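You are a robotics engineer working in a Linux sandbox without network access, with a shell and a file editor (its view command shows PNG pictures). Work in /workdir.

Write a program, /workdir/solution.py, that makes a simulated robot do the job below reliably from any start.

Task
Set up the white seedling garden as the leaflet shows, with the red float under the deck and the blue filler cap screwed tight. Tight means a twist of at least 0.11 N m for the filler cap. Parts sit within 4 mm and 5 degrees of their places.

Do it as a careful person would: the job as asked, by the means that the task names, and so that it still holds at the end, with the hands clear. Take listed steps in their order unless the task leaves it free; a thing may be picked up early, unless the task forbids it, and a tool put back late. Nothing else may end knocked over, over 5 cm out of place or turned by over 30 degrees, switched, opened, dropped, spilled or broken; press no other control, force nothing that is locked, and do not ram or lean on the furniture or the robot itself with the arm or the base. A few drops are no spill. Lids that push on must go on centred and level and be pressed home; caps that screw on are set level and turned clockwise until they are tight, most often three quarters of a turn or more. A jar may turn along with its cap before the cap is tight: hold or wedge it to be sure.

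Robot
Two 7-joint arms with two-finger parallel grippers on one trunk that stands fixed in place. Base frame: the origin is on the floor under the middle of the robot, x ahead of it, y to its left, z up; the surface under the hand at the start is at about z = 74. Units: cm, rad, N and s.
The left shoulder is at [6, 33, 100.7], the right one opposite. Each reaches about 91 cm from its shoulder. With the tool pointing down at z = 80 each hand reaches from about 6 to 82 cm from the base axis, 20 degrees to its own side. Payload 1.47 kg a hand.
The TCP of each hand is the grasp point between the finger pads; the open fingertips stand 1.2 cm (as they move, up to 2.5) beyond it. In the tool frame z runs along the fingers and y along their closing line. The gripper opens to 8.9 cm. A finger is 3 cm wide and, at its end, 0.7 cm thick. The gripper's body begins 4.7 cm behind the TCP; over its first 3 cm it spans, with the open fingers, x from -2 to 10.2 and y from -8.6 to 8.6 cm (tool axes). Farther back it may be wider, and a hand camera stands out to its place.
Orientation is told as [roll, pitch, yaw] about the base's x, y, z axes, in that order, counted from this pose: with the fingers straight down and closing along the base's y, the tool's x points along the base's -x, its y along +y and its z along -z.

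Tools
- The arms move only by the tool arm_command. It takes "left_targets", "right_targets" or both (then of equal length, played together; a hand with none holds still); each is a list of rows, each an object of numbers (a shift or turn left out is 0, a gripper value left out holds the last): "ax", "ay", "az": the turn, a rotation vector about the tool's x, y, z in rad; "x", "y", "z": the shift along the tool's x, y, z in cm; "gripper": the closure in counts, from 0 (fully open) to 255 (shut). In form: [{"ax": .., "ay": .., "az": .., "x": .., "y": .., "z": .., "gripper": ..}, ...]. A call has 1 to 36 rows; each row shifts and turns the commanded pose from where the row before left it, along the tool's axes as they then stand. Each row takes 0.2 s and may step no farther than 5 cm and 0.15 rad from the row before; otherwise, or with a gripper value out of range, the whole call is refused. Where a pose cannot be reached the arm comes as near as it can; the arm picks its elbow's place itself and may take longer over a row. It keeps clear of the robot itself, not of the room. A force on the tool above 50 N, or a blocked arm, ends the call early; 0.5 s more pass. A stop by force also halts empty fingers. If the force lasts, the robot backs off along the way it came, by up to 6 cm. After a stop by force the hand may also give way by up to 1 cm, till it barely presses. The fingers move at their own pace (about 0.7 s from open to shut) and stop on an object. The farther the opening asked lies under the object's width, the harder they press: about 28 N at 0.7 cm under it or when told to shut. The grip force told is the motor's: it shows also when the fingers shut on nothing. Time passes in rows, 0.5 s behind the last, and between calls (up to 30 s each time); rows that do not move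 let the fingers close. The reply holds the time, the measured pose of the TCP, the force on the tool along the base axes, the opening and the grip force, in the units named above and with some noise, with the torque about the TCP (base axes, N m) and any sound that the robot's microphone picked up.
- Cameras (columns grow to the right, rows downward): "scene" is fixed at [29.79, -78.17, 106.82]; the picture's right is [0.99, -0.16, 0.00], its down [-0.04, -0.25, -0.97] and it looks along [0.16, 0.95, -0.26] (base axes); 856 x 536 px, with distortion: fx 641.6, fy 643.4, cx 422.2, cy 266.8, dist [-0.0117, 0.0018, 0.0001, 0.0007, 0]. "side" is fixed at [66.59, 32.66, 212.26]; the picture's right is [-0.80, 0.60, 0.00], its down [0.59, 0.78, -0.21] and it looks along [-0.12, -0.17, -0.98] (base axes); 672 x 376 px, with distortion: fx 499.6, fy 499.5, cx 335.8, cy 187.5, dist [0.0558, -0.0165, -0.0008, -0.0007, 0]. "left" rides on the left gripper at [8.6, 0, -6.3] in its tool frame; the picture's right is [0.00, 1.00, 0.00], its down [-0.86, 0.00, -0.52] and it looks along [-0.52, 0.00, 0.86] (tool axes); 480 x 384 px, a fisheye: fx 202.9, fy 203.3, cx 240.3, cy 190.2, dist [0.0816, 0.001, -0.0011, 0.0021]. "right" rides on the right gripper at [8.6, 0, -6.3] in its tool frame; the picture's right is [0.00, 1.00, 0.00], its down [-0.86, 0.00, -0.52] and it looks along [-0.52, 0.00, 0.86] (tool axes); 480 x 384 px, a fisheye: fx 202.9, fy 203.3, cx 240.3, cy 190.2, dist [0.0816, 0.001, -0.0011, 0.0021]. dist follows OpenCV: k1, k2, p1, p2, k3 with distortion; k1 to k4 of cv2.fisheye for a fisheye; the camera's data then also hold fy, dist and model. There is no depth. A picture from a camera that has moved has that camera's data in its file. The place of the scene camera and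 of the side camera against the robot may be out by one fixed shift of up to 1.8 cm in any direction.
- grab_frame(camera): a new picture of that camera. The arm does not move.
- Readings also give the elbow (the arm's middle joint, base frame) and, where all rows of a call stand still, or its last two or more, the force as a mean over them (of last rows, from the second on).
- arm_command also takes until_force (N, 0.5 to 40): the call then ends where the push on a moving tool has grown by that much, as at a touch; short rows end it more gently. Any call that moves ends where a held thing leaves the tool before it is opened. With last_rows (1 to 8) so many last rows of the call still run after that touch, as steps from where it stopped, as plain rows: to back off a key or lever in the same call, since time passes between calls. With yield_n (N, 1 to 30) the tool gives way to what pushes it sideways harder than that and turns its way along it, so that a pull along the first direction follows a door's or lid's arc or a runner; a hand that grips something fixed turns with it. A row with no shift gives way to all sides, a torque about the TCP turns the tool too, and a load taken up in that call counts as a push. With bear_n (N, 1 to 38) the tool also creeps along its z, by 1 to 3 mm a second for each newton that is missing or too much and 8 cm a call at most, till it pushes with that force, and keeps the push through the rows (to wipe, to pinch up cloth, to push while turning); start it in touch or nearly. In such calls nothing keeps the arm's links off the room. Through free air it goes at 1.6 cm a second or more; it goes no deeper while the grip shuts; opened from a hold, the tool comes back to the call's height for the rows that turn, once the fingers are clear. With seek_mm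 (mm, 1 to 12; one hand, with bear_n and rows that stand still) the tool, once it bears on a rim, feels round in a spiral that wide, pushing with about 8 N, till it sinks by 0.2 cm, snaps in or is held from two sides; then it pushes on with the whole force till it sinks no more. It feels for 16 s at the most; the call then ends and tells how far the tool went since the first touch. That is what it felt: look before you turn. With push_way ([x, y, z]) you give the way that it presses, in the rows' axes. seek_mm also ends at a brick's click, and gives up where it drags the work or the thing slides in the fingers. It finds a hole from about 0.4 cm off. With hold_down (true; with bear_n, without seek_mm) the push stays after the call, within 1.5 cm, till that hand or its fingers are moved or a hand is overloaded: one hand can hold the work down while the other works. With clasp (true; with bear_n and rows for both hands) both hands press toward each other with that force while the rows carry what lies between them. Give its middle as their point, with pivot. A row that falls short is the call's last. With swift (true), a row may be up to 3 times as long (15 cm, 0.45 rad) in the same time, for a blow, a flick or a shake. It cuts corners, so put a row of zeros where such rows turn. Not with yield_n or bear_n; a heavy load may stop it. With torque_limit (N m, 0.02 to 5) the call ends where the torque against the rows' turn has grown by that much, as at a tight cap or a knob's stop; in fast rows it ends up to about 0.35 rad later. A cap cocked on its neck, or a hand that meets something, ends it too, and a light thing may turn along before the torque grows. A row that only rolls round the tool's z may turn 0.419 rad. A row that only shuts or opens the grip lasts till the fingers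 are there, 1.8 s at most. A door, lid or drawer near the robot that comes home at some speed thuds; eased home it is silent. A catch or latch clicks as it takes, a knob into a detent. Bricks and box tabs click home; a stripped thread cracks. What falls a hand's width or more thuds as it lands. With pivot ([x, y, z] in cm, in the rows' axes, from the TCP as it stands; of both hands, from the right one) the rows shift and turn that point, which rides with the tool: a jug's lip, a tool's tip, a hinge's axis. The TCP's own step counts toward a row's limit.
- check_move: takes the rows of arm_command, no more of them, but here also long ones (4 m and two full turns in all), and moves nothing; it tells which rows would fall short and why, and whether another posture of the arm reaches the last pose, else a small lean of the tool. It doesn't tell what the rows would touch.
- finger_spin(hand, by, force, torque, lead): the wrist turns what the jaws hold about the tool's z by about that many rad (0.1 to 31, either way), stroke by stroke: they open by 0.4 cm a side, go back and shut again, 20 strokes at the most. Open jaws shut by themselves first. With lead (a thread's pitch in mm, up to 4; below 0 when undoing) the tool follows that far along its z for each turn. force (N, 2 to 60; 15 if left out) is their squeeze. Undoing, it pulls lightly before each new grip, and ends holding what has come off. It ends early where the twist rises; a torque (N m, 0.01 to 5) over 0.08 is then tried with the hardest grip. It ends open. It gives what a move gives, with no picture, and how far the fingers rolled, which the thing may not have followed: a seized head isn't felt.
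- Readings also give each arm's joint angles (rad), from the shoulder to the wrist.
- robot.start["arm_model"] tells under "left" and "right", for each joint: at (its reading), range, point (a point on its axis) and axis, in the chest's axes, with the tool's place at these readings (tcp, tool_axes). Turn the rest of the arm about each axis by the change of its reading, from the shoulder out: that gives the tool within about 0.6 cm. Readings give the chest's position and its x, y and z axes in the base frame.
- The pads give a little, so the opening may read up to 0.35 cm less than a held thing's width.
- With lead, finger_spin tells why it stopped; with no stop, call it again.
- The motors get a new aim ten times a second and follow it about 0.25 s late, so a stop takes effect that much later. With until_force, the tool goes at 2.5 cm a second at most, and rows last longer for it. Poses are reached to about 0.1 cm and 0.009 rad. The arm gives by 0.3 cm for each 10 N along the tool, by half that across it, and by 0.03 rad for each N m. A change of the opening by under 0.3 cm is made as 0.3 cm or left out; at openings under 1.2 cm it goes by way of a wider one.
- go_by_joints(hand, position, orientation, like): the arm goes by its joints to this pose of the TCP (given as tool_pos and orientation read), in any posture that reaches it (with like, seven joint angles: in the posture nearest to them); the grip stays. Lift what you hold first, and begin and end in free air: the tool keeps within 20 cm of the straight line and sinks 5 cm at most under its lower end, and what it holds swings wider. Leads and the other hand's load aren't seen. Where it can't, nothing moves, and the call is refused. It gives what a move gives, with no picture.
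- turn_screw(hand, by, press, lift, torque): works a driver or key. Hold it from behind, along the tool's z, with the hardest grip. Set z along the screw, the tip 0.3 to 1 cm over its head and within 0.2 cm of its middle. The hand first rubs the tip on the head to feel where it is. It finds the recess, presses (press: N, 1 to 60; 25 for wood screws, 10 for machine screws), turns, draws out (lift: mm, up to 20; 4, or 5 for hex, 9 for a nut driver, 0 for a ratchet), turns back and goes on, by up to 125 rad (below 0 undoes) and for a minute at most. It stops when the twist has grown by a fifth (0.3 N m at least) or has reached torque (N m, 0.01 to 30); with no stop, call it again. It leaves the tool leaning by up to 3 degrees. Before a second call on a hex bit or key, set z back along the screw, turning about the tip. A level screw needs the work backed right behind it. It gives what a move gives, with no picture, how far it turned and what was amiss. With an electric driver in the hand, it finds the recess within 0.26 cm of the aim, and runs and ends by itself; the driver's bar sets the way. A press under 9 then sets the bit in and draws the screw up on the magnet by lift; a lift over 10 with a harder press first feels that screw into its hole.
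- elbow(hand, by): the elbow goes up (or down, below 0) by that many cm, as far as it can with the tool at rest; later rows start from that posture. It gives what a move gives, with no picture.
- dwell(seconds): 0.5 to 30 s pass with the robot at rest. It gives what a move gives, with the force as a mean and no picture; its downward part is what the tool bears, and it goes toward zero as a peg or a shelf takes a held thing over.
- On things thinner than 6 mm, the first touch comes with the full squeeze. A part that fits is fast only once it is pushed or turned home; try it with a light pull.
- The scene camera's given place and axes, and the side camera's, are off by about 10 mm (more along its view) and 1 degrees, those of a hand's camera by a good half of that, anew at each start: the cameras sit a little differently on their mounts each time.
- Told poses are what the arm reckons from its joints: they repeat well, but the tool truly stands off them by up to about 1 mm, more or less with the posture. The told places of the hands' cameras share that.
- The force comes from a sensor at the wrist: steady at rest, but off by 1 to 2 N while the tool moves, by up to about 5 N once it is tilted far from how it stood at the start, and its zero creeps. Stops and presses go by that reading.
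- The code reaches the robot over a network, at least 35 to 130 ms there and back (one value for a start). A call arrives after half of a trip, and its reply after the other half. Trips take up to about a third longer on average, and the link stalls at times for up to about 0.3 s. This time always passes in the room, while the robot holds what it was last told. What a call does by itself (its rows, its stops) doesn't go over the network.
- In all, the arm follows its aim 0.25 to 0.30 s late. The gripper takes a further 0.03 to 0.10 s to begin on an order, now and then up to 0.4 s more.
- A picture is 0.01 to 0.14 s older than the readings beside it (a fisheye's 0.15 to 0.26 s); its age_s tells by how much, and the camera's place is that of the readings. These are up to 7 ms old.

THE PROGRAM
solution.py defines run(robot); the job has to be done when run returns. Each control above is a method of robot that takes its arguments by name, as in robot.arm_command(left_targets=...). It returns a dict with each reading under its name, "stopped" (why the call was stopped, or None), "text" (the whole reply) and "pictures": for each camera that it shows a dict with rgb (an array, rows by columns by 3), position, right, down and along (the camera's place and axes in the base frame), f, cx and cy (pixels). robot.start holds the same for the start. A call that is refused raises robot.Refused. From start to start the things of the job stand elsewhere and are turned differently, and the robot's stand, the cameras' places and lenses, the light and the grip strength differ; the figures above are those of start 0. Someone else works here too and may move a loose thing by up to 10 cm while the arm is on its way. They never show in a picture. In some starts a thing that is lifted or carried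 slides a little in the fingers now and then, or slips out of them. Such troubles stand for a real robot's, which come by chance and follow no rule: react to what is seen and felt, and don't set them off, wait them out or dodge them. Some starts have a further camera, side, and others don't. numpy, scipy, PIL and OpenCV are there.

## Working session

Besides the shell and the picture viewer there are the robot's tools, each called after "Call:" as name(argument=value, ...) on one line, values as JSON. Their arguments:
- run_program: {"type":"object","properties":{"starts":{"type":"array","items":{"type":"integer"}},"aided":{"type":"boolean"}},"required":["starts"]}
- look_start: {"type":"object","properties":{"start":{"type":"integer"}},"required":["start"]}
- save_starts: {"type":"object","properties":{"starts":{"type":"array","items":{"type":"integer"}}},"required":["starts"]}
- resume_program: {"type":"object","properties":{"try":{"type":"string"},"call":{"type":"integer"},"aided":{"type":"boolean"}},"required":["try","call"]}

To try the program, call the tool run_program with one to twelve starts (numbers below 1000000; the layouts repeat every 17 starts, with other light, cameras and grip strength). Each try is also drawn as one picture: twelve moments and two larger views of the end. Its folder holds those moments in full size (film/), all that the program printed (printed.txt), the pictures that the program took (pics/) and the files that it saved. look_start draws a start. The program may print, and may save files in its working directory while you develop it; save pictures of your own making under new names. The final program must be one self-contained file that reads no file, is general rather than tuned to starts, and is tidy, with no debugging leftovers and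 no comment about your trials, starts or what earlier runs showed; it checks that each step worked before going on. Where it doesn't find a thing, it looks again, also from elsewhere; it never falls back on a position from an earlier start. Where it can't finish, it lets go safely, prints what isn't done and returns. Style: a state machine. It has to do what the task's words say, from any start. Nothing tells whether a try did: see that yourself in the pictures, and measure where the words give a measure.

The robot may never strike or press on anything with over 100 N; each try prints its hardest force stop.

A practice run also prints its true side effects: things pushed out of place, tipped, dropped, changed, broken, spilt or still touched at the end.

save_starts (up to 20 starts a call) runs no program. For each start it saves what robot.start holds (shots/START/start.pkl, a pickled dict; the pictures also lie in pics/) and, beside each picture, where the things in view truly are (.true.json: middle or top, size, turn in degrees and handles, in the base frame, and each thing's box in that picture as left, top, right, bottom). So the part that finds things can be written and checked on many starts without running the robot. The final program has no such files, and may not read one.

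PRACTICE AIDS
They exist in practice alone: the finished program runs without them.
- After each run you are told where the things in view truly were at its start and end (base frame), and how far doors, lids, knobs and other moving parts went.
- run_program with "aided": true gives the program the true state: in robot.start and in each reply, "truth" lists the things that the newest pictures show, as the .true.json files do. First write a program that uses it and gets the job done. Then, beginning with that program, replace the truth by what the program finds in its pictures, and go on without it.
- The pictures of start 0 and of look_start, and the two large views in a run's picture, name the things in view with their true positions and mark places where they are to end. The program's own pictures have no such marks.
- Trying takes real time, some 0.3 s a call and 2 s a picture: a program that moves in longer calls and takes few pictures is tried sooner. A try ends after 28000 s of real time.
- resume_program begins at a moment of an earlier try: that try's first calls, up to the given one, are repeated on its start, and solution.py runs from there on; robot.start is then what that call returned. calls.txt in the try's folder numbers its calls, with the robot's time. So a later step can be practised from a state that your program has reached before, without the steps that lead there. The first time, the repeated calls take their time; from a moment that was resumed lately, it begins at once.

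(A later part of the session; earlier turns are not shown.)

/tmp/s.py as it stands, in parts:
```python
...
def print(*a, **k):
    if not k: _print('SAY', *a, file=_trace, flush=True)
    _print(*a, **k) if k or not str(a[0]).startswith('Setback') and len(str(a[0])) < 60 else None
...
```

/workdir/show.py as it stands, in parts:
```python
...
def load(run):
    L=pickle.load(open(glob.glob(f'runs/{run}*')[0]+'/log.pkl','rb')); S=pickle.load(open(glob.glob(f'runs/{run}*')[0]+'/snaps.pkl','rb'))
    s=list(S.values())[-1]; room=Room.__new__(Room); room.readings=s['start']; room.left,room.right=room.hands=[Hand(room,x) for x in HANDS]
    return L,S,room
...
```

```bash
cd /workdir && cat src/j_job.py
```

```text
# ---------------------------------------------------------------- the state machine

TOUCH, TIGHT, SEATED, LEEWAY = 4.0, 0.2, 0.4, 0.25
MOST_SETBACKS, MOST_STROKES = 7, 40
# The cap would lift the deck, unless it is first turned back so far past where it was set on.
UNHOOK = 0.25
# Where to aim in turn, against the seat, when a part lands on a rim.
FEEL = ((0, 0), (0.15, 0), (-0.15, 0), (0, 0.15), (0, -0.15), (0.3, 0), (-0.3, 0))
# Shifts along the tool's x and z, and turns about its y, by which a part may have slid.
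SMALL_SLIDES = list(product((-1.2, 0, 1.2), (-1.2, 0, 1.2), (0,)))
ALL_SLIDES = list(product((-1.6, 0, 1.6), (-4.5, -3, -1.5, 0, 1.5), (-0.8, -0.4, 0, 0.4, 0.8)))


class Job:
    """Each state is a method that returns the next state; a Setback leads to recover."""

    def __init__(self, robot):
        self.room = Room(robot)
        self.mirages, self.setbacks, self.record = [], 0, 0
        self.step = self.part = self.plan = self.origin = self.held = self.heading = None
        self.targets, self.views, self.misses, self.strokes, self.usual_share = [], [], 0, 0, 1.0

    def run(self, state):
        while state:
            try:
                state = state()
            except (Setback, self.room.robot.Refused) as trouble:
                print(f"Setback: {trouble}")
                self.setbacks += 1
                state = self.recover if self.setbacks < MOST_SETBACKS else self.finish

    @property
    def hand(self):
        return self.plan.hand

    @property
    def destination(self):
        return self.room.seat_of(self.step)

    @property
    def blind(self):
        """Whether the held part hides its base from the hand's camera, or that looks too flat."""
        return self.step.long or self.plan.hold[2, :3] @ CAMERA_SIGHT > -0.4

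    def open_steps(self):
        """The steps that are still to do, stage by stage."""
        stages = ([step for step in stage if step.name not in self.room.placed] for stage in STAGES)
        return [stage for stage in stages if stage]

    def lookouts(self):
        """Points over the table, on each hand's side, that show all of it between them."""
        return [np.array([x, y, TABLE]) for x in (58, 72, 46) for y in (-22, 24)]

    # Finding the parts

    def survey(self):
        """Find all things on the table, and how the hands' cameras sit."""
        room = self.room
        room.things, room.unknown, views = [], UNSURVEYED, list(room.first_views)
        for hand, point in zip((room.right, room.left), self.lookouts()[2 * (self.setbacks % 3):]):
            views += hand.look_round(point, 44, (0, hand.arm.sign * np.pi / 2, np.pi))
            hand.rest()
        deck, tank = Thing(DECK), Thing(TANK)
        for deck.frame, _ in spot(deck, views, [], STANDING, room.top)[:1]:
            room.orient(deck, views[2:3], with_mount(1.0))
        room.things.append(deck)
        room.calibrate(room.right, deck, views, 1.0)
        room.calibrate(room.left, deck, views, 0.1)
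        room.find_table([view for view in views if view.hand is room.left])
        if room.add(lambda: Thing(BAR), views) + room.add(lambda: tank, views) + room.add(loaded_rack, views):
            raise Setback("the tank, the lamp bar or the rack isn't to be seen")
        room.orient(tank, views, standing(0.3))
        behind = (tank.frame[0, 3] + 5, room.top[0, 1] - 10), room.top[1]
        room.add(leaflet, views, 2, behind, yaws=np.arange(-1.8, -1.3, 0.05))
        room.unknown = []
        for hand in room.hands:
            close = hand.look_round(deck.frame[:3, 3], 22, np.arange(4) * np.pi / 2)
            hand.rest()
            room.calibrate(hand, deck, close, 0.1, 0.3)
            views += close
        for kind, count in ((FLOAT, 1), (CAP, 1), (CUP, 3), (PLUG, 3), (DOME, 3)):
            room.missing.update((part, []) for part in room.add(lambda: Thing(kind), views, count))
        room.map_strangers(views)
        room.tank = room.placed["tank"] = tank
        self.setbacks = 0
        return self.choose

    def search(self):
        """Look for what is missing: first round where it was last known, then all over."""
        room, views, tried = self.room, [], {}
        last = [np.r_[thing.middle[:2], TABLE] for thing, haunts in room.missing.items() if haunts]
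        for point, distance in [(point, 34) for point in last[:1]] + [(point, 44) for point in self.lookouts()]:
            views = views[-3:] + room.look(point, distance)
            if views:
                room.take_stock(views)
                for thing in list(room.missing):
                    room.refind(thing, views, tried.setdefault(thing, list(self.mirages)))
            if not room.missing:
                return self.examine if self.plan and self.hand.riders else self.choose
        print(f"The {next(iter(room.missing)).name} is nowhere to be seen.")
        return self.finish

    # Taking a part to its seat

    def choose(self):
        """Take up the next open step, with the part last handled or the one with farthest to go."""
        room = self.room
        if room.missing:
            return self.search
        if not self.open_steps():
            return self.finish
        options = [(step, part) for step in self.open_steps()[0] for part in room.things
                   if part.kind is step.kind and part not in room.placed.values()]
        for step, part in options:
            if step.kind is not CAP and is_at(part, room.seat_of(step)):
                part.mount(room.placed[step.base], step.seat)
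                room.placed[step.name] = part
                return self.choose
        options.sort(key=lambda option: -norm((room.seat_of(option[0]) - option[1].frame)[:3, 3]))
        strays = [option for option in options if option[1] is self.part]
        others = [option for option in options if option[1] is not self.part]
        for plan in filter(None, chain(plans_for(room, strays), plans_for(room, others))):
            self.plan, self.part, self.step = plan._replace(leeway=LEEWAY), plan.part, plan.step
            return self.approach
        _, part = (strays + others)[0]
        print(f"No hand has a way to take the {part.name} from where it seems to be.")
        self.mirages.append(part.middle)
        room.miss(part)
        return self.reconsider()

    def approach(self):
        """Bring the open hand over the part, and see whether it is still there."""
        room, hand, part = self.room, self.hand, self.part
        hand.other.rest()
        if self.plan.slide is None and self.step.base and self.blind:
            seat = self.destination
            views = hand.look_round(seat[:3, 3], 20, yaw_of(seat) + np.array([0, np.pi]))
            room.refit(room.tank, views or room.look(seat[:3, 3], 26), 0.5)
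        way = way_to_part(self.plan, room.obstacles(hand, [part]))
        if np.isinf(way.cost):
            return self.reconsider()
        part.frame = way.frame
        hand.set_opening(self.plan.grip.opening)
        hand.travel(way.joints)
        self.views = [hand.picture()]
        room.refit(part, self.views, 0.5)
        return self.grasp if self.plan.slide is None else self.draw

    def grasp(self):
        """Reach in with another look on the way, close the fingers and lift the part."""
        room, hand, part = self.room, self.hand, self.part
        grip, hold = self.plan.grip, self.plan.hold
        hand.shift(raised(part.frame @ hold, 7.5))
        for height in (3.5, 0):
            if hand.shift(raised(part.frame @ hold, height), until_force=TOUCH):
                raise Setback(f"the hand met something on its way to the {part.name}")
            self.views.append(hand.picture())
            room.refit(part, self.views, 0.1)
        hand.shift(part.frame @ hold)
        if (part.middle - part.floor)[2] < 0.3:
            hand.shift(raised(hand.frame, -0.5), step=0.1, until_force=2)
            hand.shift(raised(hand.frame, 0.1))
        hand.set_opening(0)
        if abs(hand.opening - grip.width + 0.15) > 0.45:
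            raise Setback(f"the fingers didn't close on the {part.name}")
        self.origin, self.misses, self.usual_share = part.frame, 0, 1.0
        self.targets = [self.step, *places_aside(room, part), aside(part.kind, part.frame)]
        part.mount(hand)
        part.local = pose((0, -carry(part.local, grip.point)[1], 0)) @ part.local
        if part.kind is CAP and self.step.base and is_at(part, raised(self.destination, 0.35)):
            return self.tighten
        if hand.shift(raised(hand.frame, PICK_RISE), step=2.5) or not hand.grips:
            raise Setback(f"the {part.name} didn't come along")
        return self.carry

    def carry(self):
        """Bring the part over the first of its targets that it can reach as it is held."""
        room, hand = self.room, self.hand
        self.held = self.part.local
        for target in self.targets:
            for drop in np.arange(target.drop, max(target.drop, target.fall) + 0.1, 0.7):
                self.step = target._replace(drop=drop)
                plan = self.plan._replace(step=self.step, hold=inverse(self.held))
                way = way_to_seat(plan, room.obstacles(hand))
                if np.isfinite(way.cost):
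                    self.heading = pose(rotation=self.destination[:3, :3].T @ way.frame[:3, :3])
                    with suppress(Unreachable):
                        hand.travel(way.joints)
                        return self.aim if target.base else self.put_down
        raise Setback(f"there is no way to put the {self.part.name} anywhere")

    def goal(self, height):
        """The tool's pose that holds the part so high over its seat."""
        seat = self.destination @ pose((*FEEL[self.misses % len(FEEL)], 0)) @ self.heading
        return raised(seat, height) @ inverse(self.part.local)

    def height(self):
        """How far the held part is above where the fingers should bring it."""
        return (self.part.frame - self.destination)[2, 3] - self.step.drop

    def fit_load(self, views, others, slides):
        """The matches of the held part where it is thought to be, and where it may have slid."""
        hand, part = self.hand, self.part
        held = HELD_LONG if part.kind in (DECK, BAR) else HELD
        kept = fit(part, views, others, held, hand.frame)
        if kept.share > 0.75:
            return kept, kept
        frames = [hand.frame @ nudge((x, 0, z, 0, swing, 0)) @ part.local for x, z, swing in slides]
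        return kept, fit_from(frames, part, views, others, np.maximum(SLID, held), hand.frame)

    def aim(self):
        """Measure the seat, and the part in the fingers, and line them up."""
        room, hand, part, step = self.room, self.hand, self.part, self.step
        views = []
        for doubt in (0.5, 0.1):
            views.append(hand.picture())
            part.local = self.held
            if not hand.grips:
                raise Setback(f"the {part.name} isn't in the hand")
            kept, slid = self.fit_load([view.carried() for view in views], [], SMALL_SLIDES)
            if kept.share < min(self.usual_share - 0.15, max(0.45, slid.share - 0.22)):
                self.usual_share = kept.share
                raise Setback(f"the {part.name} seems to have slid in the fingers")
            if kept.share > (0.55 if step.long else 0.7):
                part.frame = kept.frame
            if not self.blind:
                room.refit(room.tank, views, doubt)
            if hand.shift(self.goal(max(step.lead, step.drop) + 0.7), until_force=TOUCH):
                raise Setback(f"the {part.name} met something over its seat")
        return self.seat

    def seat(self):
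        """Lower the part into its seat; if it stays on a rim, aim anew, a little to one side."""
        hand, step = self.hand, self.step
        hand.shift(self.goal(step.drop - 0.4 * bool(step.push)), step=0.2, until_force=TOUCH)
        if step.push:
            seek = {"seek_mm": step.seek} if step.seek and self.height() > SEATED else {}
            hand.press(step.push, **seek)
            hand.ease()
        if not hand.grips:
            raise Setback(f"the {step.name} slipped out")
        if -0.3 < self.height() < (SEATED if step.push else max(SEATED, (step.lead - step.drop) / 2)):
            self.strokes = 0
            return self.tighten if step.kind is CAP else self.release
        if step.kind is CAP:
            hand.swing(self.part.middle, UNHOOK, 0.09)
        hand.shift(raised(hand.frame, step.lead + 2.5 - step.drop - self.height()), step=0.5)
        self.misses += 1
        if self.misses == len(FEEL):
            raise Setback(f"the {step.name} doesn't go in")
        return self.examine if self.misses == (1 if step.seek else 3) else self.aim

    def tighten(self):
        """Turn the cap clockwise, stroke by stroke, bearing down so that the tank stays put."""
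        room, hand, cap = self.room, self.hand, self.part
        grip, hold = self.plan.grip, self.plan.hold
        centre = self.destination[:3, 3] + 0.15 * UP
        obstacles = room.obstacles(hand, room.tank.group())
        for self.strokes in range(self.strokes + 1, self.strokes + MOST_STROKES):
            slack, first = hand.twist(centre), hand.frame
            angle = hand.swing_room(centre, -1, hand.beads(), obstacles) + 0.3
            if angle < 0 and hand.swing(centre, angle, 0.09, torque_limit=0.15, **hand.bearing(6)):
                for _ in range(7):
                    hand.swing(centre, -0.06, 0.03, **hand.bearing(6))
                    if hand.twist(centre) - slack > TIGHT:
                        hand.ease()
                        if self.strokes > 1:
                            return self.release
                        hand.swing(centre, yaw_of(first @ inverse(hand.frame)) % (2 * np.pi) + UNHOOK, 0.09)
                        raise Setback("the cap is cocked on its neck")
            hand.ease()
            hand.set_opening(grip.width + RELEASE_ROOM)
            hand.shift(upright(*centre, yaw_of(cap.frame)) @ hold)
            hand.swing(centre, hand.swing_room(centre, 1, hand.beads(), obstacles), 0.14)
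            hand.shift(upright(*centre, yaw_of(cap.frame)) @ hold)
            hand.set_opening(0)
            cap.local = inverse(hold)
            if not hand.grips:
                break
        self.let_go()
        raise Setback("the cap doesn't get tight")

    def let_go(self):
        hand = self.hand
        hand.set_opening(self.plan.grip.width + RELEASE_ROOM)
        self.part.mount(None)
        hand.shift(raised(hand.frame, 7), step=2)

    def release(self):
        self.let_go()
        self.part.mount(self.room.placed[self.step.base], self.step.seat)
        return self.check

    def check(self):
        """See that the part has its seat; at a stage's end, that all in sight still have theirs."""
        room, part, kind = self.room, self.part, self.step.kind
        views, stage_done = [self.hand.picture()], len(self.open_steps()[0]) == 1
        room.placed[self.step.name] = part
        room.refit(room.tank, views, 0.4)
        if stage_done or not room.is_seated(part, views):
            views += room.look(room.tank.middle + 4 * UP, 30 if kind in (POST, BAR) else 24,
                               (-0.6, 0.6), 0.55 if kind is FLOAT else 0.8,
                               wrap(yaw_of(room.tank.frame) + np.pi / 2, np.pi))
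            room.refit(room.tank, views, 0.1)
            kinds = [kind] if self.open_steps() else [FLOAT, DOME, *MARKERS, POST, BAR]
            for name, other in list(room.placed.items()):
                if other.kind in kinds and not room.is_seated(other, views):
                    room.miss(room.placed.pop(name))
        if room.missing:
            raise Setback(f"the {next(iter(room.missing)).name} isn't in its seat")
        if len(room.placed) > self.record:
            self.record, self.setbacks, self.mirages = len(room.placed), 0, []
        return self.choose

    # Mending what went wrong

    def examine(self):
        """Have the other hand's camera tell how the part sits in the fingers."""
        room, hand, part = self.room, self.hand, self.part
        own = hand.picture()
        views = room.look(part.middle, 24, (-1.2, -0.4, 0.4, 1.2), 1.0)
        hand.other.rest()
        others = room.scenery([part]) + hand.solids(hand.joints)
        kept, slid = self.fit_load([own] + views, others, ALL_SLIDES)
        if not hand.grips:
            raise Setback(f"the {part.name} isn't in the hand")
        if slid.share > max(kept.share + 0.08, FOUND):
            part.frame = slid.frame
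            self.usual_share = fit(part, [own], [], HELD, hand.frame).share
        elif kept.share > FOUND:
            part.frame = kept.frame
        if views and self.blind:
            room.refit(room.tank, views, 0.3)
        return self.carry

    def draw(self):
        """Press on a part that the fingers can't get round, and slide it into the open."""
        hand, part, plan = self.hand, self.part, self.plan
        hand.shift(raised(part.frame @ plan.hold, 2), until_force=TOUCH)
        if not hand.shift(raised(part.frame @ plan.hold, -2), step=0.2, until_force=TOUCH):
            raise Setback(f"the fingers didn't come down on the {part.name}")
        start = hand.frame
        hand.shift(pose(plan.slide) @ start, step=0.4, **hand.bearing(8))
        part.frame = pose((hand.frame - start)[:3, 3] * (1, 1, 0)) @ part.frame
        hand.shift(raised(hand.frame, PICK_RISE))
        self.room.refit(part, [hand.picture()], 0.8)
        return self.reconsider()

    def reconsider(self):
        """Choose anew after a move that brought no part to its seat."""
        self.setbacks += 1
        return self.choose if self.setbacks < MOST_SETBACKS else self.finish

    def put_down(self):
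        """Set the part on the table, and see how it comes to rest."""
        hand = self.hand
        self.misses = 0
        hand.shift(self.goal(self.step.drop + 3))
        hand.shift(self.goal(self.step.drop - 1), step=0.3, until_force=TOUCH)
        hand.ease()
        self.let_go()
        self.room.miss(self.part)
        return self.reconsider()

    def recover(self):
        """Get the hand clear. A held part is carried on, or put down; any other is looked for."""
        room, part = self.room, self.part
        if not room.tank:
            return self.survey
        if self.plan and self.hand.riders and self.hand.grips:
            self.hand.shift(raised(self.hand.frame, 3), until_force=8)
            if room.missing:
                return self.search
            if self.misses >= len(FEEL) or self.setbacks > 2:
                self.targets = [target for target in self.targets if not target.base] or self.targets
            return self.examine
        if self.plan and part not in room.placed.values():
            if self.hand.opening < self.plan.grip.width + 0.3:
                self.hand.set_opening(self.plan.grip.width + RELEASE_ROOM)
            if self.hand.frame[2, 3] < part.middle[2] + 8:
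                self.hand.shift(raised(self.hand.frame, 8), until_force=8)
            if self.hand.riders:
                room.miss(part, self.origin, self.destination)
            elif part in room.things:
                room.miss(part)
        return self.choose

    def finish(self):
        """Leave the hands empty and clear, and tell what isn't done."""
        troubles = (Setback, self.room.robot.Refused)
        for hand in self.room.hands:
            with suppress(*troubles):
                if hand.riders:
                    hand.shift(raised(hand.frame, TABLE - self.part.floor), step=0.5, until_force=TOUCH)
                    self.let_go()
        for hand in sorted(self.room.hands, key=lambda hand: -hand.frame[0, 3]):
            with suppress(*troubles):
                hand.rest()
        left = [step.name for stage in self.open_steps() for step in stage]
        print("Not done: " + ", ".join(left) if left else "The garden is set up.")


def run(robot):
    job = Job(robot)
    job.run(job.survey)
```

```bash
cd /workdir && sed -n 175,302p src/f_sight.py; cat dev/drop.py dev/few.py dev/log.py; cat x3.py show.py t9.py
```

```text
def credit(thing, views, others):
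    """How far the views bear a thing out by its kind's tell, from 0 to 1."""
    tell, passed = thing.kind.tell, [True] * 2
    for view in views:
        sights = unit(carry(inverse(thing.frame), view.camera[:3, 3]) - tell.points)
        tints, shown = view.tints(carry(thing.frame, tell.points)[None], opaque(others))
        passed.extend(tell.test(tints[0, shown[0] & (np.sum(sights * tell.normals, axis=1) > 0.35)]))
    return np.interp(np.mean(passed), (tell.low, tell.high), (0, 1))


def fit(thing, views, others, spread, pivot=None, alone=False):
    """Fit the edges of a thing, and of its riders, to the views. Nothing is changed.

    spread tells how far the thing may be off: six amounts for shifts and turns in the pivot
    frame, or a matrix whose columns also hold six for the camera's mount. others are solids
    that may hide it.
    """
    if np.ndim(spread) == 1:
        spread = np.eye(12, 6)[:, np.flatnonzero(spread)] * np.extract(spread, spread)
    pivot = thing.frame if pivot is None else pivot
    frame, hand = thing.frame, views[0].hand
    correction, total = hand.correction, np.zeros(spread.shape[1])
    match = Match(frame, 0.0, 0, correction, spread)
    for round_ in range(3):
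        scanned = scan(thing, views, others, pivot, spread, 4 if round_ else 24, alone)
        if not scanned:
            break
        slopes, places, sure, blur = scanned
        change = np.zeros_like(total) if round_ else vote(slopes, sure)
        slopes, places = slopes / blur, places / blur
        for width in (2.0, 1.5, 1.0, 0.8):
            misses = places - (slopes @ change)[:, None]
            nearest = np.argmax(sure * np.exp(-0.5 * (misses / (1.5 * width)) ** 2), axis=1)[:, None]
            miss, trust = (np.take_along_axis(a, nearest, 1)[:, 0] for a in (misses, sure))
            weights = trust / (1 + (miss / width) ** 2) ** 2
            firmness = slopes.T @ (slopes * weights[:, None]) + np.eye(len(total))
            change += np.linalg.solve(firmness, slopes.T @ (weights * miss) - total - change)
        total += change
        shift = spread @ total
        thing.frame = pivot @ nudge(shift[:6]) @ inverse(pivot) @ frame
        hand.correction = correction @ nudge(shift[6:])
        hits = np.minimum(trust / 0.5, 1) * np.exp(-0.5 * miss ** 2)
        match = Match(thing.frame, hits.sum(), len(hits), hand.correction,
                      spread @ np.linalg.cholesky(np.linalg.inv(firmness)))
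    if thing.kind.tell:
        match = match._replace(hits=match.hits * credit(thing, views, others))
    thing.frame, hand.correction = frame, correction
    return match


def likeness(views, grid, z, colour, scenery):
    """How much each point of a level grid looks like the colour, over all views that show it."""
    total, count = 0.0, 0.3
    for view in views:
        tints, shown = view.plan(grid, z, scenery)
        like = 1 - norm(tints - COLOURS[colour]) / norm(np.array(COLOURS[colour]))
        total, count = total + shown * np.clip(like, 0, 0.7) / 0.7, count + shown
    return (total / count).astype(np.float32)


def spot(thing, views, others, rest, area, yaws=None):
    """Frames at which the colours in the views suggest the thing, resting in the given way."""
    (x0, x1), (y0, y1) = area
    rows, columns = (np.flatnonzero((axis >= low) & (axis <= high)) for axis, low, high
                     in ((GRID[:, 0, 0], x0, x1), (GRID[0, :, 1], y0, y1)))
    grid, scenery = GRID[np.ix_(rows, columns)], Bodies(others) if others else None
    marks = placed(rest, [solid for solid in thing.solids(thing.frame) if solid.colour])
    plans = [likeness(views, grid, mark.frame[2, 3], mark.colour, scenery) for mark in marks]
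    size = int(max(norm(mark.frame[:2, 3]) + norm(mark.half) for mark in marks) / CELL) + 6
    window = np.stack(np.mgrid[-size:size + 1, -size:size + 1], axis=-1) * CELL
    if yaws is None:
        places = thing.kind.places if rest[2, 2] ** 2 > 0.9 else 1
        yaws = np.arange(0, 2 * np.pi / places, 0.3 if size < 16 or places == ROUND else 0.1)
    scores = np.zeros((len(yaws),) + grid.shape[:2], np.float32)
    for score, yaw in zip(scores, yaws):
        for mark, plan in zip(placed(upright(0, 0, 0, yaw), marks), plans):
            gap = Bodies([mark]).distance(np.dstack([window, np.full(window.shape[:2], mark.frame[2, 3])]))
            inside, band = gap < 0.2, (gap > 0.5) & (gap < 2.0)
            kernel = (inside / inside.sum() - band / band.sum()) / len(marks)
            score += cv2.filter2D(plan, -1, kernel, borderType=cv2.BORDER_REFLECT)
    near = (np.count_nonzero(yaws < yaws[0] + 1.2), 7, 7)
    peaks = np.argwhere((scores == ndimage.maximum_filter(scores, near, mode="wrap")) & (scores > 0.08))
    peaks = peaks[np.argsort(-scores[tuple(peaks.T)])][:200]
    return [(upright(*grid[i, j], 0, yaws[k]) @ rest, scores[k, i, j]) for k, i, j in peaks]


class Hull:
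    """The space about a point that all views show in a kind's colour."""

    def __init__(self, kind, views, others, centre):
        marks = [solid for solid in kind.solids if solid.colour]
        cube = np.array(list(product(np.linspace(-0.85, 0.85, 5), repeat=3)))
        self.points = np.vstack([
            carry(mark.frame, (cube * mark.half)[norm(cube[:, :2] * mark.half[:2]) < mark.radius][::2])
            for mark in marks if mark.colour == marks[0].colour])
        self.size, self.vivid = norm(self.points.std(axis=0)), norm(COLOURS[marks[0].colour][:2]) > 0.6
        self.cell = (norm(np.ptp(self.points, axis=0)) + 8) / 40
        self.corner = np.r_[centre[:2] - 20 * self.cell, TABLE]
        grid, scenery = self.corner[:2] + self.cell * np.stack(np.mgrid[:41, :41], axis=-1), opaque(others)
        self.values = np.dstack([likeness(views, grid, z, marks[0].colour, scenery) ** 2
                                 for z in TABLE + np.arange(0, 16, self.cell)])

    def fill(self, frames):
        """How well things at the frames lie within it."""
        cells = (carry(frames, self.points) - self.corner) / self.cell
        return ndimage.map_coordinates(self.values, np.moveaxis(cells, -1, 0), order=1).mean(axis=-1)

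    def admits(self, thing):
        """Whether a thing lies within it and, unless its colour is dull, accounts for most of it."""
        fill = self.fill(thing.frame)
        points = self.corner + self.cell * np.argwhere(self.values >= 0.7 * fill)
        surplus = np.mean(Bodies(thing.solids()).distance(points) > 1.2)
        return fill > 0.12 and (surplus < 0.38 or not self.vivid)

    def guesses(self, count):
        """Frames, turned in any way, that fill it best: the ends of many climbs by random steps."""
        core = ndimage.gaussian_filter(self.values, self.size / 2 / self.cell)
        best = pose(self.corner + self.cell * np.array(np.unravel_index(core.argmax(), core.shape)))
        chance, middle = np.random.default_rng(0), pose(self.points.mean(axis=0))
        for shift, swing in ((0.3, 3), (0.3, 0.4), (0.2, 0.3), (0.1, 0.15), (0.05, 0.07), (0.02, 0.03)):
            draws = chance.normal(size=(40 * 80, 6)) * (np.arange(40 * 80) % 80 > 0)[:, None]
            steps = np.tile(np.eye(4), (len(draws), 1, 1))
            steps[:, :3, :3] = Rotation.from_rotvec(swing * draws[:, 3:]).as_matrix()
            steps[:, :3, 3] = shift * self.size * draws[:, :3]
            frames = best[..., None, :, :] @ steps.reshape(40, 80, 4, 4)
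            best = frames[np.arange(40), self.fill(frames @ inverse(middle)).argmax(axis=1)]
        best = best @ inverse(middle)
        return best[np.argsort(-self.fill(best))[:count]]
# practice hook: let go of some parts on purpose during their carry, or grip them off their planned hold
def _rng():
    if 'rng' not in DEV:
        r = DEV['rng'] = np.random.default_rng(int(abs(sum(DEV['start']['left_joint angles']) * 1e6 + LOG[0][2]['rgb'].sum())) if LOG else 1)
        groups = [[s.name for s in st] for st in STAGES]
        picks = r.choice(len(groups), size=NDROPS + NSLIDES, replace=False, p=np.array(WEIGHTS) / sum(WEIGHTS))
        names = [str(r.choice(groups[k])) for k in picks]
        DEV['drops'], DEV['slides'] = names[:NDROPS], names[NDROPS:]
        note('HOOK plan', DEV['drops'], DEV['slides'])
    return DEV['rng']
NDROPS, NSLIDES, WEIGHTS = 2, 0, [1.5, 1, 1.3, .6, .6, .6, 2, 2, 1.3]
_travel = Hand.travel
def travel(self, goal):
    job = DEV['job']; r = _rng()
    if self.riders and DEV['state'] == 'carry' and job.step.base and job.step.name in DEV['drops']:
        stops = np.vstack([self.joints, self.route(goal)]); DEV['drops'].remove(job.step.name)
        places = self.arm.tools(stops)[:, :3, 3]; s = np.r_[0, np.cumsum(norm(np.diff(places, axis=0)) + 1e-3)]
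        mid = r.uniform(0.05, .95) * s[-1]; half = min(mid, s[-1] - mid, r.uniform(3, 9)); u = mid - half; k = max(np.searchsorted(s, u), 1)
        for joints in list(stops[1:k]) + [np.array([np.interp(u, s, c) for c in stops.T])]:
            tool = self.arm.tools(joints[None])[0]
            self.room.call("go_by_joints", hand=self.side, position=tool[:3, 3].tolist(), orientation=Rotation.from_matrix(tool[:3, :3] @ TOOL_DOWN).as_euler("xyz").tolist(), like=joints.tolist())
            self.trail.append(joints)
        way = (np.array([np.interp(mid + half, s, c) for c in places.T]) - tool[:3, 3]) / 5; way[2] = max(way[2], 0)
        d = dict(zip('xyz', (self.frame[:3, :3].T @ way).tolist()))
        note('HOOK drop', job.step.name, 'at', job.part.middle + 2.5 * way, 'speed', round(5 * norm(way)))
        self.command([d, d, d, {**d, 'gripper': int(np.interp(self.opening + 2, *GRIP_COUNTS))}, d]); self.set_opening(0); self.aim = self.frame
        raise Setback(f"the {self.side} arm was stopped, or lost its load, on its way")
    _travel(self, goal)
Hand.travel = travel
_open_to = Hand.set_opening
def set_opening(self, opening):
    job = DEV['job']; r = _rng()
    if opening == 0 and DEV['state'] == 'grasp' and job.step.name in DEV['slides']:
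        DEV['slides'].remove(job.step.name); first = self.frame
        off = pose((0, 0, r.uniform(0, 0.6))) @ first @ nudge((r.uniform(-1, 1), 0, 0, 0, r.uniform(-.2, .2), 0)); off = raised(off, 1.6 * norm(turn_of(inverse(first) @ off)))
        self.shift(off, until_force=3); DEV['fake'] = inverse(first) @ job.part.frame
        note('HOOK slide', job.step.name, six(inverse(self.frame) @ first))
    _open_to(self, opening)
Hand.set_opening = set_opening
_carry = Job.carry
def _fooled(job):
    if DEV.get('fake') is not None: job.part.local = DEV.pop('fake')
    return _carry(job)
_fooled.__name__ = 'carry'
Job.carry = _fooled
# practice hook: only some stages; a failed stage is skipped
KEEP = [1, 6, 7, 8]
STAGES[:] = [STAGES[k] for k in KEEP]
NDROPS, WEIGHTS = 3, [1e-6, 1, 1, 1]
_finish = Job.finish
def finish(job):
    room = job.room; left = job.open_steps()
    if len(left) > 1 and 'deck' in room.placed and not any(h.riders for h in room.hands):
        note('HOOK GAVE UP', [s.name for s in left[0]]); _print('gave up', left[0][0].name)
        STAGES[:] = [[s for s in st if not any(s is x for x in left[0])] for st in STAGES]
        room.missing.clear(); job.setbacks, job.mirages, job.plan = 0, [], None
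        return job.choose
    return _finish(job)
Job.finish = finish
import pickle, os, traceback, time, io, base64, zlib
np.set_printoptions(precision=2, suppress=True, linewidth=200)
LOG, SNAPS, DEV = [], {}, {'job': None, 'stop': None}
_trace = open('trace.txt', 'w')
def note(*a): print(*a, file=_trace, flush=True)
def six(f): return np.r_[f[:3, 3], np.degrees(turn_of(f))]
KINDS = {k.name: k for k in [TANK, DECK, FLOAT, CAP, CUP, PLUG, DOME, POST, BAR, RACK, STAND, SHEET] + MARKERS}
def room_state(room):
    ix = lambda b: None if b is None else b.side if isinstance(b, Hand) else room.things.index(b) if b in room.things else None
    return dict(things=[(t.name, ix(t.base), t.local if ix(t.base) is not None else t.frame) for t in room.things], top=room.top,
                hands=[(h.correction, h.doubt, h.wood, h.home) for h in room.hands])
def set_room(room, s):
    room.things = [Thing(KINDS[n]) for n, _, _ in s['things']]; room.top = s['top']; room.unknown = []; room.missing = {}; room.placed = {}; room.tank = next((t for t in room.things if t.kind is TANK), None)
    for h, (h.correction, h.doubt, h.wood, h.home) in zip(room.hands, s['hands']): h.riders = []
    for t, (_, b, local) in zip(room.things, s['things']):
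        t.mount(None if b is None else getattr(room, b) if isinstance(b, str) else room.things[b], local)
def plain(r): return {k: v for k, v in r.items() if k not in ('pictures', 'text')}
class _P(pickle.Pickler):
    def persistent_id(s, o):
        if isinstance(o, type) and globals().get(o.__name__) is o: return 'class ' + o.__name__
        if isinstance(o, Kind): return 'kind ' + o.name
        if isinstance(o, Hand): return 'hand ' + o.side
        if isinstance(o, View): return 'none -'
def snapshot(job):
    room = job.room; f = io.BytesIO()
    _P(f).dump(({k: v for k, v in vars(job).items() if k not in ('room', 'views')}, {k: v for k, v in vars(room).items() if k not in ('robot', 'readings', 'left', 'right', 'hands')},
                [{k: v for k, v in vars(h).items() if k not in ('room', 'arm')} for h in room.hands]))
    return dict(blob=f.getvalue(), start=DEV['start'], readings=plain(room.readings))
def restore(robot, s):
    DEV['start'] = s['start']
    room = Room.__new__(Room); room.robot, room.readings = robot, s['start']
    room.left, room.right = room.hands = [Hand(room, side) for side in HANDS]
    room.readings = {**s['readings'], 'stopped': None}
    class U(pickle.Unpickler):
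        def persistent_load(s, i):
            a, b = i.split(' ', 1)
            return globals()[b] if a == 'class' else KINDS[b] if a == 'kind' else getattr(room, b) if a == 'hand' else None
    j, r, hs = U(io.BytesIO(s['blob'])).load()
    job = Job.__new__(Job); job.room, job.views = room, []; vars(job).update(j); vars(room).update(r)
    for h, d in zip(room.hands, hs): vars(h).update(d)
    if 'placed' in j: room.placed = j['placed']
    return job
class Counted:
    def __init__(s, robot): s.r, s.n, s.start, s.Refused = robot, 0, robot.start, robot.Refused
    def __getattr__(s, name):
        def f(**a):
            s.n += 1
            r = getattr(s.r, name)(**a)
            if name == 'grab_frame': DEV['truth'] = r.get('truth')
            return r
        return f
_view_init = View.__init__
def _logged(self, hand, picture):
    _view_init(self, hand, picture)
    self.number = len(LOG)
    LOG.append((hand.side, plain(hand.room.readings), dict(picture, truth=DEV.get('truth')), room_state(hand.room)))
    note(f'  pic {self.number}')
View.__init__ = _logged
_call = Room.call
def _told(self, control, **a):
    t = self.readings['time_s']; s = _call(self, control, **a); r = self.readings
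    side = a.get('hand') or ('left' if 'left_targets' in a else 'right')
    if control == 'go_by_joints':
        note(f"  go {side} {np.array(a['position'])} q {np.array(r[side+'_joint angles'])} dq {np.abs(np.array(r[side+'_joint angles'])-a['like']).max():.2f} dp {norm(np.array(r[side+'_tool_pos'])-a['position']):.2f} w {r[side+'_gripper_width']} {r['time_s']-t:.1f}s {s or ''}")
    elif control == 'dwell' and DEV.get('state') == 'tighten' and r[DEV['job'].hand.side + '_torque'][2] > 0.05:
        note('  dwell', r[DEV['job'].hand.side + '_wrist_force'], r[DEV['job'].hand.side + '_torque'])
    elif control != 'dwell':
        o = {k: v for k, v in a.items() if not k.endswith('targets') and k not in ('push_way', 'pivot')}
        note(f"  {control[:3]} {o or ''} {r[side+'_tool_pos']} m{(getattr(self, side).frame - getattr(self, side).aim)[:3, 3]} F {r[side+'_wrist_force']} T {r[side+'_torque']} w {r[side+'_gripper_width']} g {r[side+'_grip_force']} el {np.array(r[side+'_elbow'])[1]} {r['time_s']-t:.1f}s {(s or '')[:17] + (s or '')[28:90]}".replace(', ', ','))
    extra = [(k, v) for k, v in r.items() if k not in ('pictures', 'text', 'stopped', 'time_s', 'truth') and not k.startswith(('left', 'right', 'chest', 'stopped'))]
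    if extra and extra != DEV.get('extra'): note('     !', extra)
    DEV['extra'] = extra
    if any('leant' in k for k, _ in extra): _print('LEANT', extra[0][0])
    if DEV.get('text'): note(r['text'])
    return s
Room.call = _told
TRUE = {'tank': ('tank', 3.5), 'deck': ('deck', 1.1), 'float': ('float', 4.1), 'net cup': ('cup', 2.5), 'plug': ('plug', 2.6), 'dome': ('dome', 2.3), 'post': ('post', 8.5), 'marker': ('marker', 2.3)}
def error(thing, frame):
    k = TRUE.get(thing.name if 'marker' not in thing.name else 'marker'); T = DEV.get('truth')
    if not k or not T: return ''
    T = T['things'] if isinstance(T, dict) else T
    e = [carry(frame, (0, 0, k[1])) - t['centre'] for t in T if k[0] in t['name']]
    return f' e {min(e, key=norm).round(1)}' if e and min(map(norm, e)) < 4 else ''
_fit = fit
def fit(thing, views, others, spread, pivot=None, alone=False):
    m = _fit(thing, views, others, spread, pivot, alone)
    if DEV['job'] and DEV.get('state') not in ('survey', 'search') and not DEV.get('quiet') and not (np.ndim(spread) == 1 and spread[0] == 0.05):
        p = thing.frame if pivot is None else pivot
        d = inverse(p) @ m.frame @ inverse(thing.frame) @ p
        note(f"    fit {thing.name} {m.share:.2f} {m.hits:.0f} d {six(d)}{error(thing, m.frame)}")
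    return m
_fit_from = fit_from
def fit_from(frames, thing, views, others, spread, pivot=None):
    DEV['quiet'] = True; m = _fit_from(frames, thing, views, others, spread, pivot); DEV['quiet'] = False
    p = thing.frame if pivot is None else pivot
    note(f"    best {thing.name} {m.share:.2f} {m.hits:.0f} d {six(inverse(p) @ m.frame @ inverse(thing.frame) @ p)} lean {lean_of(m.frame):.2f}{error(thing, m.frame)}")
    return m
_find = Room.find
def find(self, thing, views, area, rest=STANDING, **o):
    r = _find(self, thing, views, area, rest, **o)
    if r: note(f"    find {thing.name} lean {lean_of(rest):.1f} z {rest[2, 3]:.0f}", *[f"{s:.2f}{f[:2, 3].round(1)}" for s, f in r[:4]])
    return r
Room.find = find
_seated = Room.is_seated
def is_seated(self, part, views):
    r = _seated(self, part, views)
    if not r: note('    DOUBT', part.name, len(views))
    return r
Room.is_seated = is_seated
_pin = Room.pin_down
def pin_down(self, thing, views):
    r = _pin(self, thing, views); note('    PIN', thing.name, r, thing.middle, f'lean {lean_of(thing.frame):.2f}', error(thing, thing.frame)); return r
Room.pin_down = pin_down
_print = print
def print(*a, **k):
    if not k: _print('SAY', *a, file=_trace, flush=True)
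    _print(*a, **k) if k or not str(a[0]).startswith('Setback') and len(str(a[0])) < 60 else None
def dump():
    pickle.dump(LOG, open('log.pkl', 'wb')); pickle.dump(SNAPS, open('snaps.pkl', 'wb'))
def traced(name):
    inner = getattr(Job, name)
    def state(job):
        n = job.room.robot.n + DEV.get('offset', 0); DEV['state'] = name
        SNAPS[n, name] = snapshot(job)
        if DEV['stop'] and DEV['stop'](job, name): return None
        o = f"[{n}] {name.upper()} t={job.room.readings['time_s']:.0f}"
        if name == 'approach': o += f" {(job.step or job.part).name} {job.part.frame[:2,3]} {job.hand.side} tilt {lean_of(job.plan.hold @ pose(rotation=TOOL_DOWN)):.2f}{'' if not job.step or job.step.base else ' ASIDE'}{'' if job.plan.slide is None else ' DRAW'}"
        if name in ('release', 'tighten'): o += f" off {six(inverse(job.room.seat_of(job.step)) @ job.part.frame)}"
        note(o)
        return inner(job)
    state.__name__ = name
    setattr(Job, name, state)
for _n in 'survey choose approach grasp carry aim seat tighten release check search recover examine put_down draw finish'.split():
    if hasattr(Job, _n): traced(_n)
RESUME = None
def run(robot):
    robot = Counted(robot); t0 = time.process_time()
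    try:
        if RESUME:
            (DEV['offset'], name), s = pickle.loads(zlib.decompress(base64.b64decode(RESUME))); job = restore(robot, s)
        else:
            DEV['start'] = plain(robot.start); job = Job(robot); name = 'survey'
        DEV['job'] = job
        job.run(getattr(job, name))
    except Exception:
        traceback.print_exc()
    note('cpu', time.process_time() - t0)
    dump()
from show import *
def job_at(run,call,state):
    S=pickle.load(open(f'runs/{run}/snaps.pkl','rb')); job=restore(Stub(),S[call,state])
    if getattr(job.room,'bare',None) is None:
        L,S,room=load(run); n=0
        for l in open(f'runs/{run}/trace.txt'):
            if l.startswith('  pic'): n=int(l.split()[1])
            if 'CHOOSE' in l: break
        views=[at(L,room,i) for i in range(n+2)][:-1]; room.map_strangers(views); job.room.bare=room.bare
    if not hasattr(job,'mirages'): job.mirages=[]
    return job
"""show.py RUN pic:thing[:half] ... -> v/a.png; thing index/name in the room state of the NEXT picture (after the fits)"""
from off import *
_o=open; exec(open('dev/log.py').read().split("_view_init =")[0].replace("open('trace.txt', 'w')","sys.stdout"))
def load(run):
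    L=pickle.load(open(glob.glob(f'runs/{run}*')[0]+'/log.pkl','rb')); S=pickle.load(open(glob.glob(f'runs/{run}*')[0]+'/snaps.pkl','rb'))
    s=list(S.values())[-1]; room=Room.__new__(Room); room.readings=s['start']; room.left,room.right=room.hands=[Hand(room,x) for x in HANDS]
    return L,S,room
def at(L,room,i):
    side,rd,p,st=L[i]; set_room(room,st); room.readings=rd; v=View(getattr(room,side),p); v.pic=p; return v
def whole(v,room,dots=True,gain=1.3,scale=1.5):
    im=cv2.resize((255*np.clip(v.pic['rgb']*gain/255,0,1)**.8).astype(np.uint8),None,fx=scale,fy=scale,interpolation=cv2.INTER_CUBIC); B=opaque(room.scenery())
    for t in room.things if dots else []:
        if t.kind.edges:
            for u in (v.project(visible_edges(t,v,B,True)[0])+.5)*scale-.5: cv2.circle(im,(int(u[0]*16),int(u[1]*16)),10,(255,0,255),-1,cv2.LINE_AA,4)
    return im
if __name__=='__main__':
    L,S,room=load(sys.argv[1]); ims=[]
    for a in sys.argv[2:]:
        i=int(a.strip('n')); ims.append(whole(at(L,room,i),room,'n' not in a))
    lib.grid(ims,2 if len(ims)<5 else 3,'v/a.png',sys.argv[2:])
"""t9.py half run_start:pic:name[:n] ... zoomed overlays from several runs (name '-' = whole picture; half may be given per item as :hN)"""
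from show import *
ims=[]; C={}; labels=[]
for a in sys.argv[2:]:
    run,i,name,*o=a.split(':'); run=run.replace('_','_start'); half=next((float(x[1:]) for x in o if x[0]=='h'),float(sys.argv[1]))
    if run not in C: C[run]=load(run)
    L,S,room=C[run]; v=at(L,room,int(i)); labels.append(a[4:])
    if name=='-': ims.append(cv2.resize(whole(v,room,'n' not in o)[:,72:648],(400,400),interpolation=cv2.INTER_AREA)); continue
    t=min([t for t in room.things if t.name.startswith(name)],key=lambda t:norm(t.frame[:3,3]-v.hand.frame[:3,3])); P=carry(t.frame,np.vstack([e.points for e in t.kind.edges]).mean(0))
    ims.append(overlay(v,[t],P,half,400,room.scenery(t.group()),1.2,'n' not in o))
lib.grid(ims,min(4,len(ims)),'v/a.png',labels)
```

```bash
cd /workdir && cat z6.py z1.py off.py; ls runs | tail -12; grep -n "HOOK\|PIN\|SEARCH" runs/035_start138/trace.txt | head -60; python3 - <<'E'
from show import *
for n in range(137,145):
    L,S,room=load(f'035_start{n}')
    st=L[25][3]
    print(n,[(a,c[:2,3].round(0)) for a,b,c in st['things'] if a=='leaflet'], st['top'].ravel())
E
```

```text
from x3 import *
ims=[]
for run in sys.argv[1:]:
    j=job_at(f'034_start{run}',[k for k in pickle.load(open(f'runs/034_start{run}/snaps.pkl','rb')) if k[1]=='choose'][0][0],'choose')
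    if not j: continue
    room=j.room; part=[t for t in room.things if t.kind is FLOAT][0]
    spare=np.minimum(room.bare,Bodies(room.scenery([part])).distance(TABLE_TOP+UP))
    im=np.dstack([np.clip(spare*25,0,255),np.clip(room.bare*25,0,255),255*(room.bare==0)]).astype(np.uint8)
    im=np.ascontiguousarray(im)
    for r,c in((2,(0,255,0)),(4.2,(255,0,255))):
      for p in room.free_spots(part,r):
        u=((p[:2]-GRID[0,0])/CELL).astype(int); cv2.circle(im,(int(u[1]),int(u[0])),int(r*2),c,1)
    ims.append(cv2.resize(im[::-1,::-1],None,fx=1.6,fy=1.6))
lib.grid(ims,3,'v/a.png',sys.argv[1:])
from show import *
import re,time
TRUE = {'tank': ('tank', 3.5), 'deck': ('deck', 1.1), 'float': ('float', 4.1), 'net cup': ('cup', 2.5), 'plug': ('plug', 2.6), 'dome': ('dome', 2.3), 'post': ('post', 8.5), 'marker': ('marker', 2.3)}
def pins(run):
    pic=0
    for l in open(f'runs/{run}/trace.txt'):
        if l.startswith('  pic'): pic=int(l.split()[1])
        m=re.match(r'    PIN (.*) (True|False) \[(.*?)\] lean (\S+)(.*)',l)
        if m: yield pic,m[1],m[2],np.array(m[3].split(),float),float(m[4]),m[5]
if __name__=='__main__':
  ims=[];labels=[]
  for run in sys.argv[1:]:
    run=run.replace('_','_start'); L,S,room=load(run)
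    for pic,name,ok,mid,lean,e in pins(run):
        views=[at(L,room,i) for i in range(pic-5,pic+1)]; views=views[3:]+views[:3]
        t=Thing(KINDS[name],resting(KINDS[name],lean,74)); t.frame=pose(mid-t.middle)@t.frame; DEV['truth']=L[pic][2]['truth']
        t0=time.time(); ok2=room.pin_down(t,views); m=fit(t,views,room.scenery(),standing(.05))
        T=DEV['truth'] or []; k=TRUE.get(name if 'marker' not in name else 'marker'); e2=min([t.middle-x['centre'] for x in T if k and k[0] in x['name']] or [np.zeros(3)],key=norm)
        print(run[-3:],pic,name,ok,mid,lean,'->',ok2,t.middle,f'lean {lean_of(t.frame):.2f} share {m.share:.2f} n {m.count} free {room.is_free(t,-.3)}',e2.round(1),f'{time.time()-t0:.0f}s')
        if ok2: ims.append(overlay(views[1],[t],t.middle,4,300,room.scenery(),1.2,True)); labels.append(f'{run[-3:]}:{pic}')
  lib.grid(ims,5,'v/a.png',labels)
import glob,pickle,json,sys,time
for f in sorted(glob.glob('/workdir/src/*.py')): exec(compile(open(f).read(),f,'exec'))
import lib
np.set_printoptions(precision=2,suppress=True,linewidth=170)
def truth(n):
    n%=17; T={}
    for k in (n,n+17,n+34):
        for f in glob.glob(f'/workdir/shots/{k}/pics/*.true.json'):
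            for t in json.load(open(f))['things']: T[(t['name'],tuple(np.round(t['centre'])))]=t
    return list(T.values())
class Stub:
    class Refused(Exception): pass
def replay(folder):
    L=pickle.load(open(folder+'/log.pkl','rb')); r=Stub(); r.start={**L[0][1],'pictures':{L[0][0]:L[0][2],L[1][0]:L[1][2]}}
    room=Room(r); V=[]
    for e in L:
        side,rd,p=e[:3]
        room.readings=rd; h=room.left if side=='left' else room.right
        v=View(h,p); v.pic=p; v.rd=rd; v.extra=e[3:] ; V.append(v)
    return room,V
def libcam(v):
    c=v.camera; return lib.Cam({**v.pic,'position':c[:3,3],'right':c[:3,0],'down':c[:3,1],'along':c[:3,2]})
def overlay(v,things,P,half,size=450,others=(),gain=1.4,dots=True):
    im,vc=lib.zoom(libcam(v),P,half,size,gain); im=im.copy()
    for t in things:
        p=visible_edges(t,v,opaque(list(others)+t.solids()),False)[0]
        for u in vc.proj(p):
            if np.all(abs(u)<5000) and dots: cv2.circle(im,(int(round(u[0]*16)),int(round(u[1]*16))),12,(255,0,255),-1,cv2.LINE_AA,4)
    return im
def xyy(f): return np.r_[f[:2,3],np.degrees(yaw_of(f))]
034_start133
034_start134
034_start135
034_start136
035_start137
035_start138
035_start139
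035_start140
035_start141
035_start142
035_start143
035_start144
4:HOOK plan ['green marker', "post at the float's end", 'lamp bar'] []
131:HOOK drop green marker at [ 62.84 -10.7   87.15] speed 11
139:[116] SEARCH t=183
158:    PIN green marker True [59.46 -7.48 74.14] lean 1.57  e [-0.  -0.2  0. ]
299:[233] SEARCH t=375
320:    PIN green marker True [53.5  -7.69 74.14] lean 1.57  e [-0.  -0.2 -0.1]
401:HOOK drop post at the float's end at [ 63.9  -36.44  98.94] speed 11
410:[322] SEARCH t=503
429:    PIN post False [ 80.01 -72.37  75.18] lean 1.56 
438:    PIN post False [ 80.7  -54.24  74.8 ] lean 1.56 
458:    PIN post True [ 80.73 -66.11  74.68] lean 1.57 
511:[397] SEARCH t=660
525:    PIN post False [ 98.02 -42.45  74.68] lean 1.57 
528:    PIN post False [100.92 -42.22  74.68] lean 1.57 
544:    PIN post False [ 78.3  -68.59  85.41] lean 1.24 
554:    PIN post False [ 78.31 -26.37  74.68] lean 1.57 
575:    PIN post False [ 79.96 -13.35  74.05] lean 1.58 
584:    PIN post False [ 63.88 -10.49  81.08] lean 1.57 
605:    PIN post True [82.23 -3.16 74.68] lean 1.57 
609:[481] SEARCH t=853
628:    PIN post True [81.75 -7.65 74.68] lean 1.57 
632:[500] SEARCH t=912
651:    PIN post False [ 80.85 -16.83  74.68] lean 1.57 
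660:    PIN post False [69.65  5.55 88.9 ] lean 0.00  e [ 0.1 -0.1  3.4]
677:    PIN post False [ 80.16 -73.67  74.68] lean 1.57 
686:    PIN post False [ 64.14 -11.74  81.08] lean 1.57 
698:    PIN post False [ 89.05 -44.33  74.27] lean 0.32 
707:    PIN post False [ 79.5  -13.58  74.68] lean 1.57 
723:    PIN post True [ 80.64 -70.24  74.67] lean 1.56 
727:[580] SEARCH t=1109
751:    PIN post False [ 72.24 -10.05  81.08] lean 1.57 
755:    PIN post False [ 94.3  -43.94  74.68] lean 1.57 
769:    PIN post False [106.35 -33.76  81.08] lean 1.57 
772:    PIN post True [101.1  -44.39  74.68] lean 1.57 
776:[614] SEARCH t=1209
793:    PIN post False [ 80.91 -74.11  74.4 ] lean 1.55 
802:    PIN post False [ 79.54 -13.51  74.68] lean 1.57 
818:    PIN post False [69.66  5.56 88.9 ] lean 0.00  e [ 0.2 -0.1  3.4]
822:    PIN post False [100.22 -39.18  85.96] lean 1.98 
836:    PIN post True [101.25 -53.68  74.68] lean 1.57 
840:[663] SEARCH t=1324
855:    PIN post False [ 80.38 -73.85  74.68] lean 1.57 
864:    PIN post False [ 80.93 -16.29  74.68] lean 1.57 
885:    PIN post True [69.55  5.61 88.9 ] lean 0.00  e [ 0.1 -0.1  3.4]
894:    PIN post False [64.14 -9.9  81.08] lean 1.57 
912:    PIN post True [101.32 -53.6   74.68] lean 1.57 
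915:HOOK GAVE UP ["post at the cap's end"]
940:HOOK drop lamp bar at [55.76 -7.38 90.34] speed 12
949:[753] SEARCH t=1534
969:    PIN lamp bar True [58.09 -7.65 75.8 ] lean 0.00 
1136:[898] SEARCH t=1752
1155:    PIN lamp bar True [53.57 -6.61 75.8 ] lean 0.00 
1288:[1024] SEARCH t=1937
1307:    PIN lamp bar True [53.48 -6.78 75.8 ] lean 0.00 
137 [('leaflet', array([76., -9.])), ('leaflet', array([ 75., -64.]))] [ 30.   98.  -75.   46.5]
138 [('leaflet', array([ 81., -15.])), ('leaflet', array([ 80., -65.]))] [ 35.  102.5 -75.   46. ]
139 [('leaflet', array([ 80., -59.])), ('leaflet', array([79., -4.]))] [ 34.5 103.5 -75.   51.5]
140 [('leaflet', array([ 76., -49.])), ('leaflet', array([77.,  5.]))] [ 29.5  98.  -75.   61.5]
141 [('leaflet', array([ 81., -54.])), ('leaflet', array([80., -0.]))] [ 34.5 102.5 -75.   56.5]
142 [('leaflet', array([ 85., -49.])), ('leaflet', array([84.,  4.]))] [ 39.5 104.5 -75.   61.5]
143 [('leaflet', array([ 65., -64.])), ('leaflet', array([ 63., -15.]))] [ 19.5  87.5 -75.   46.5]
144 [('leaflet', array([ 80., -59.])), ('leaflet', array([73., -2.]))] [ 34.5 103.5 -75.   51.5]
```

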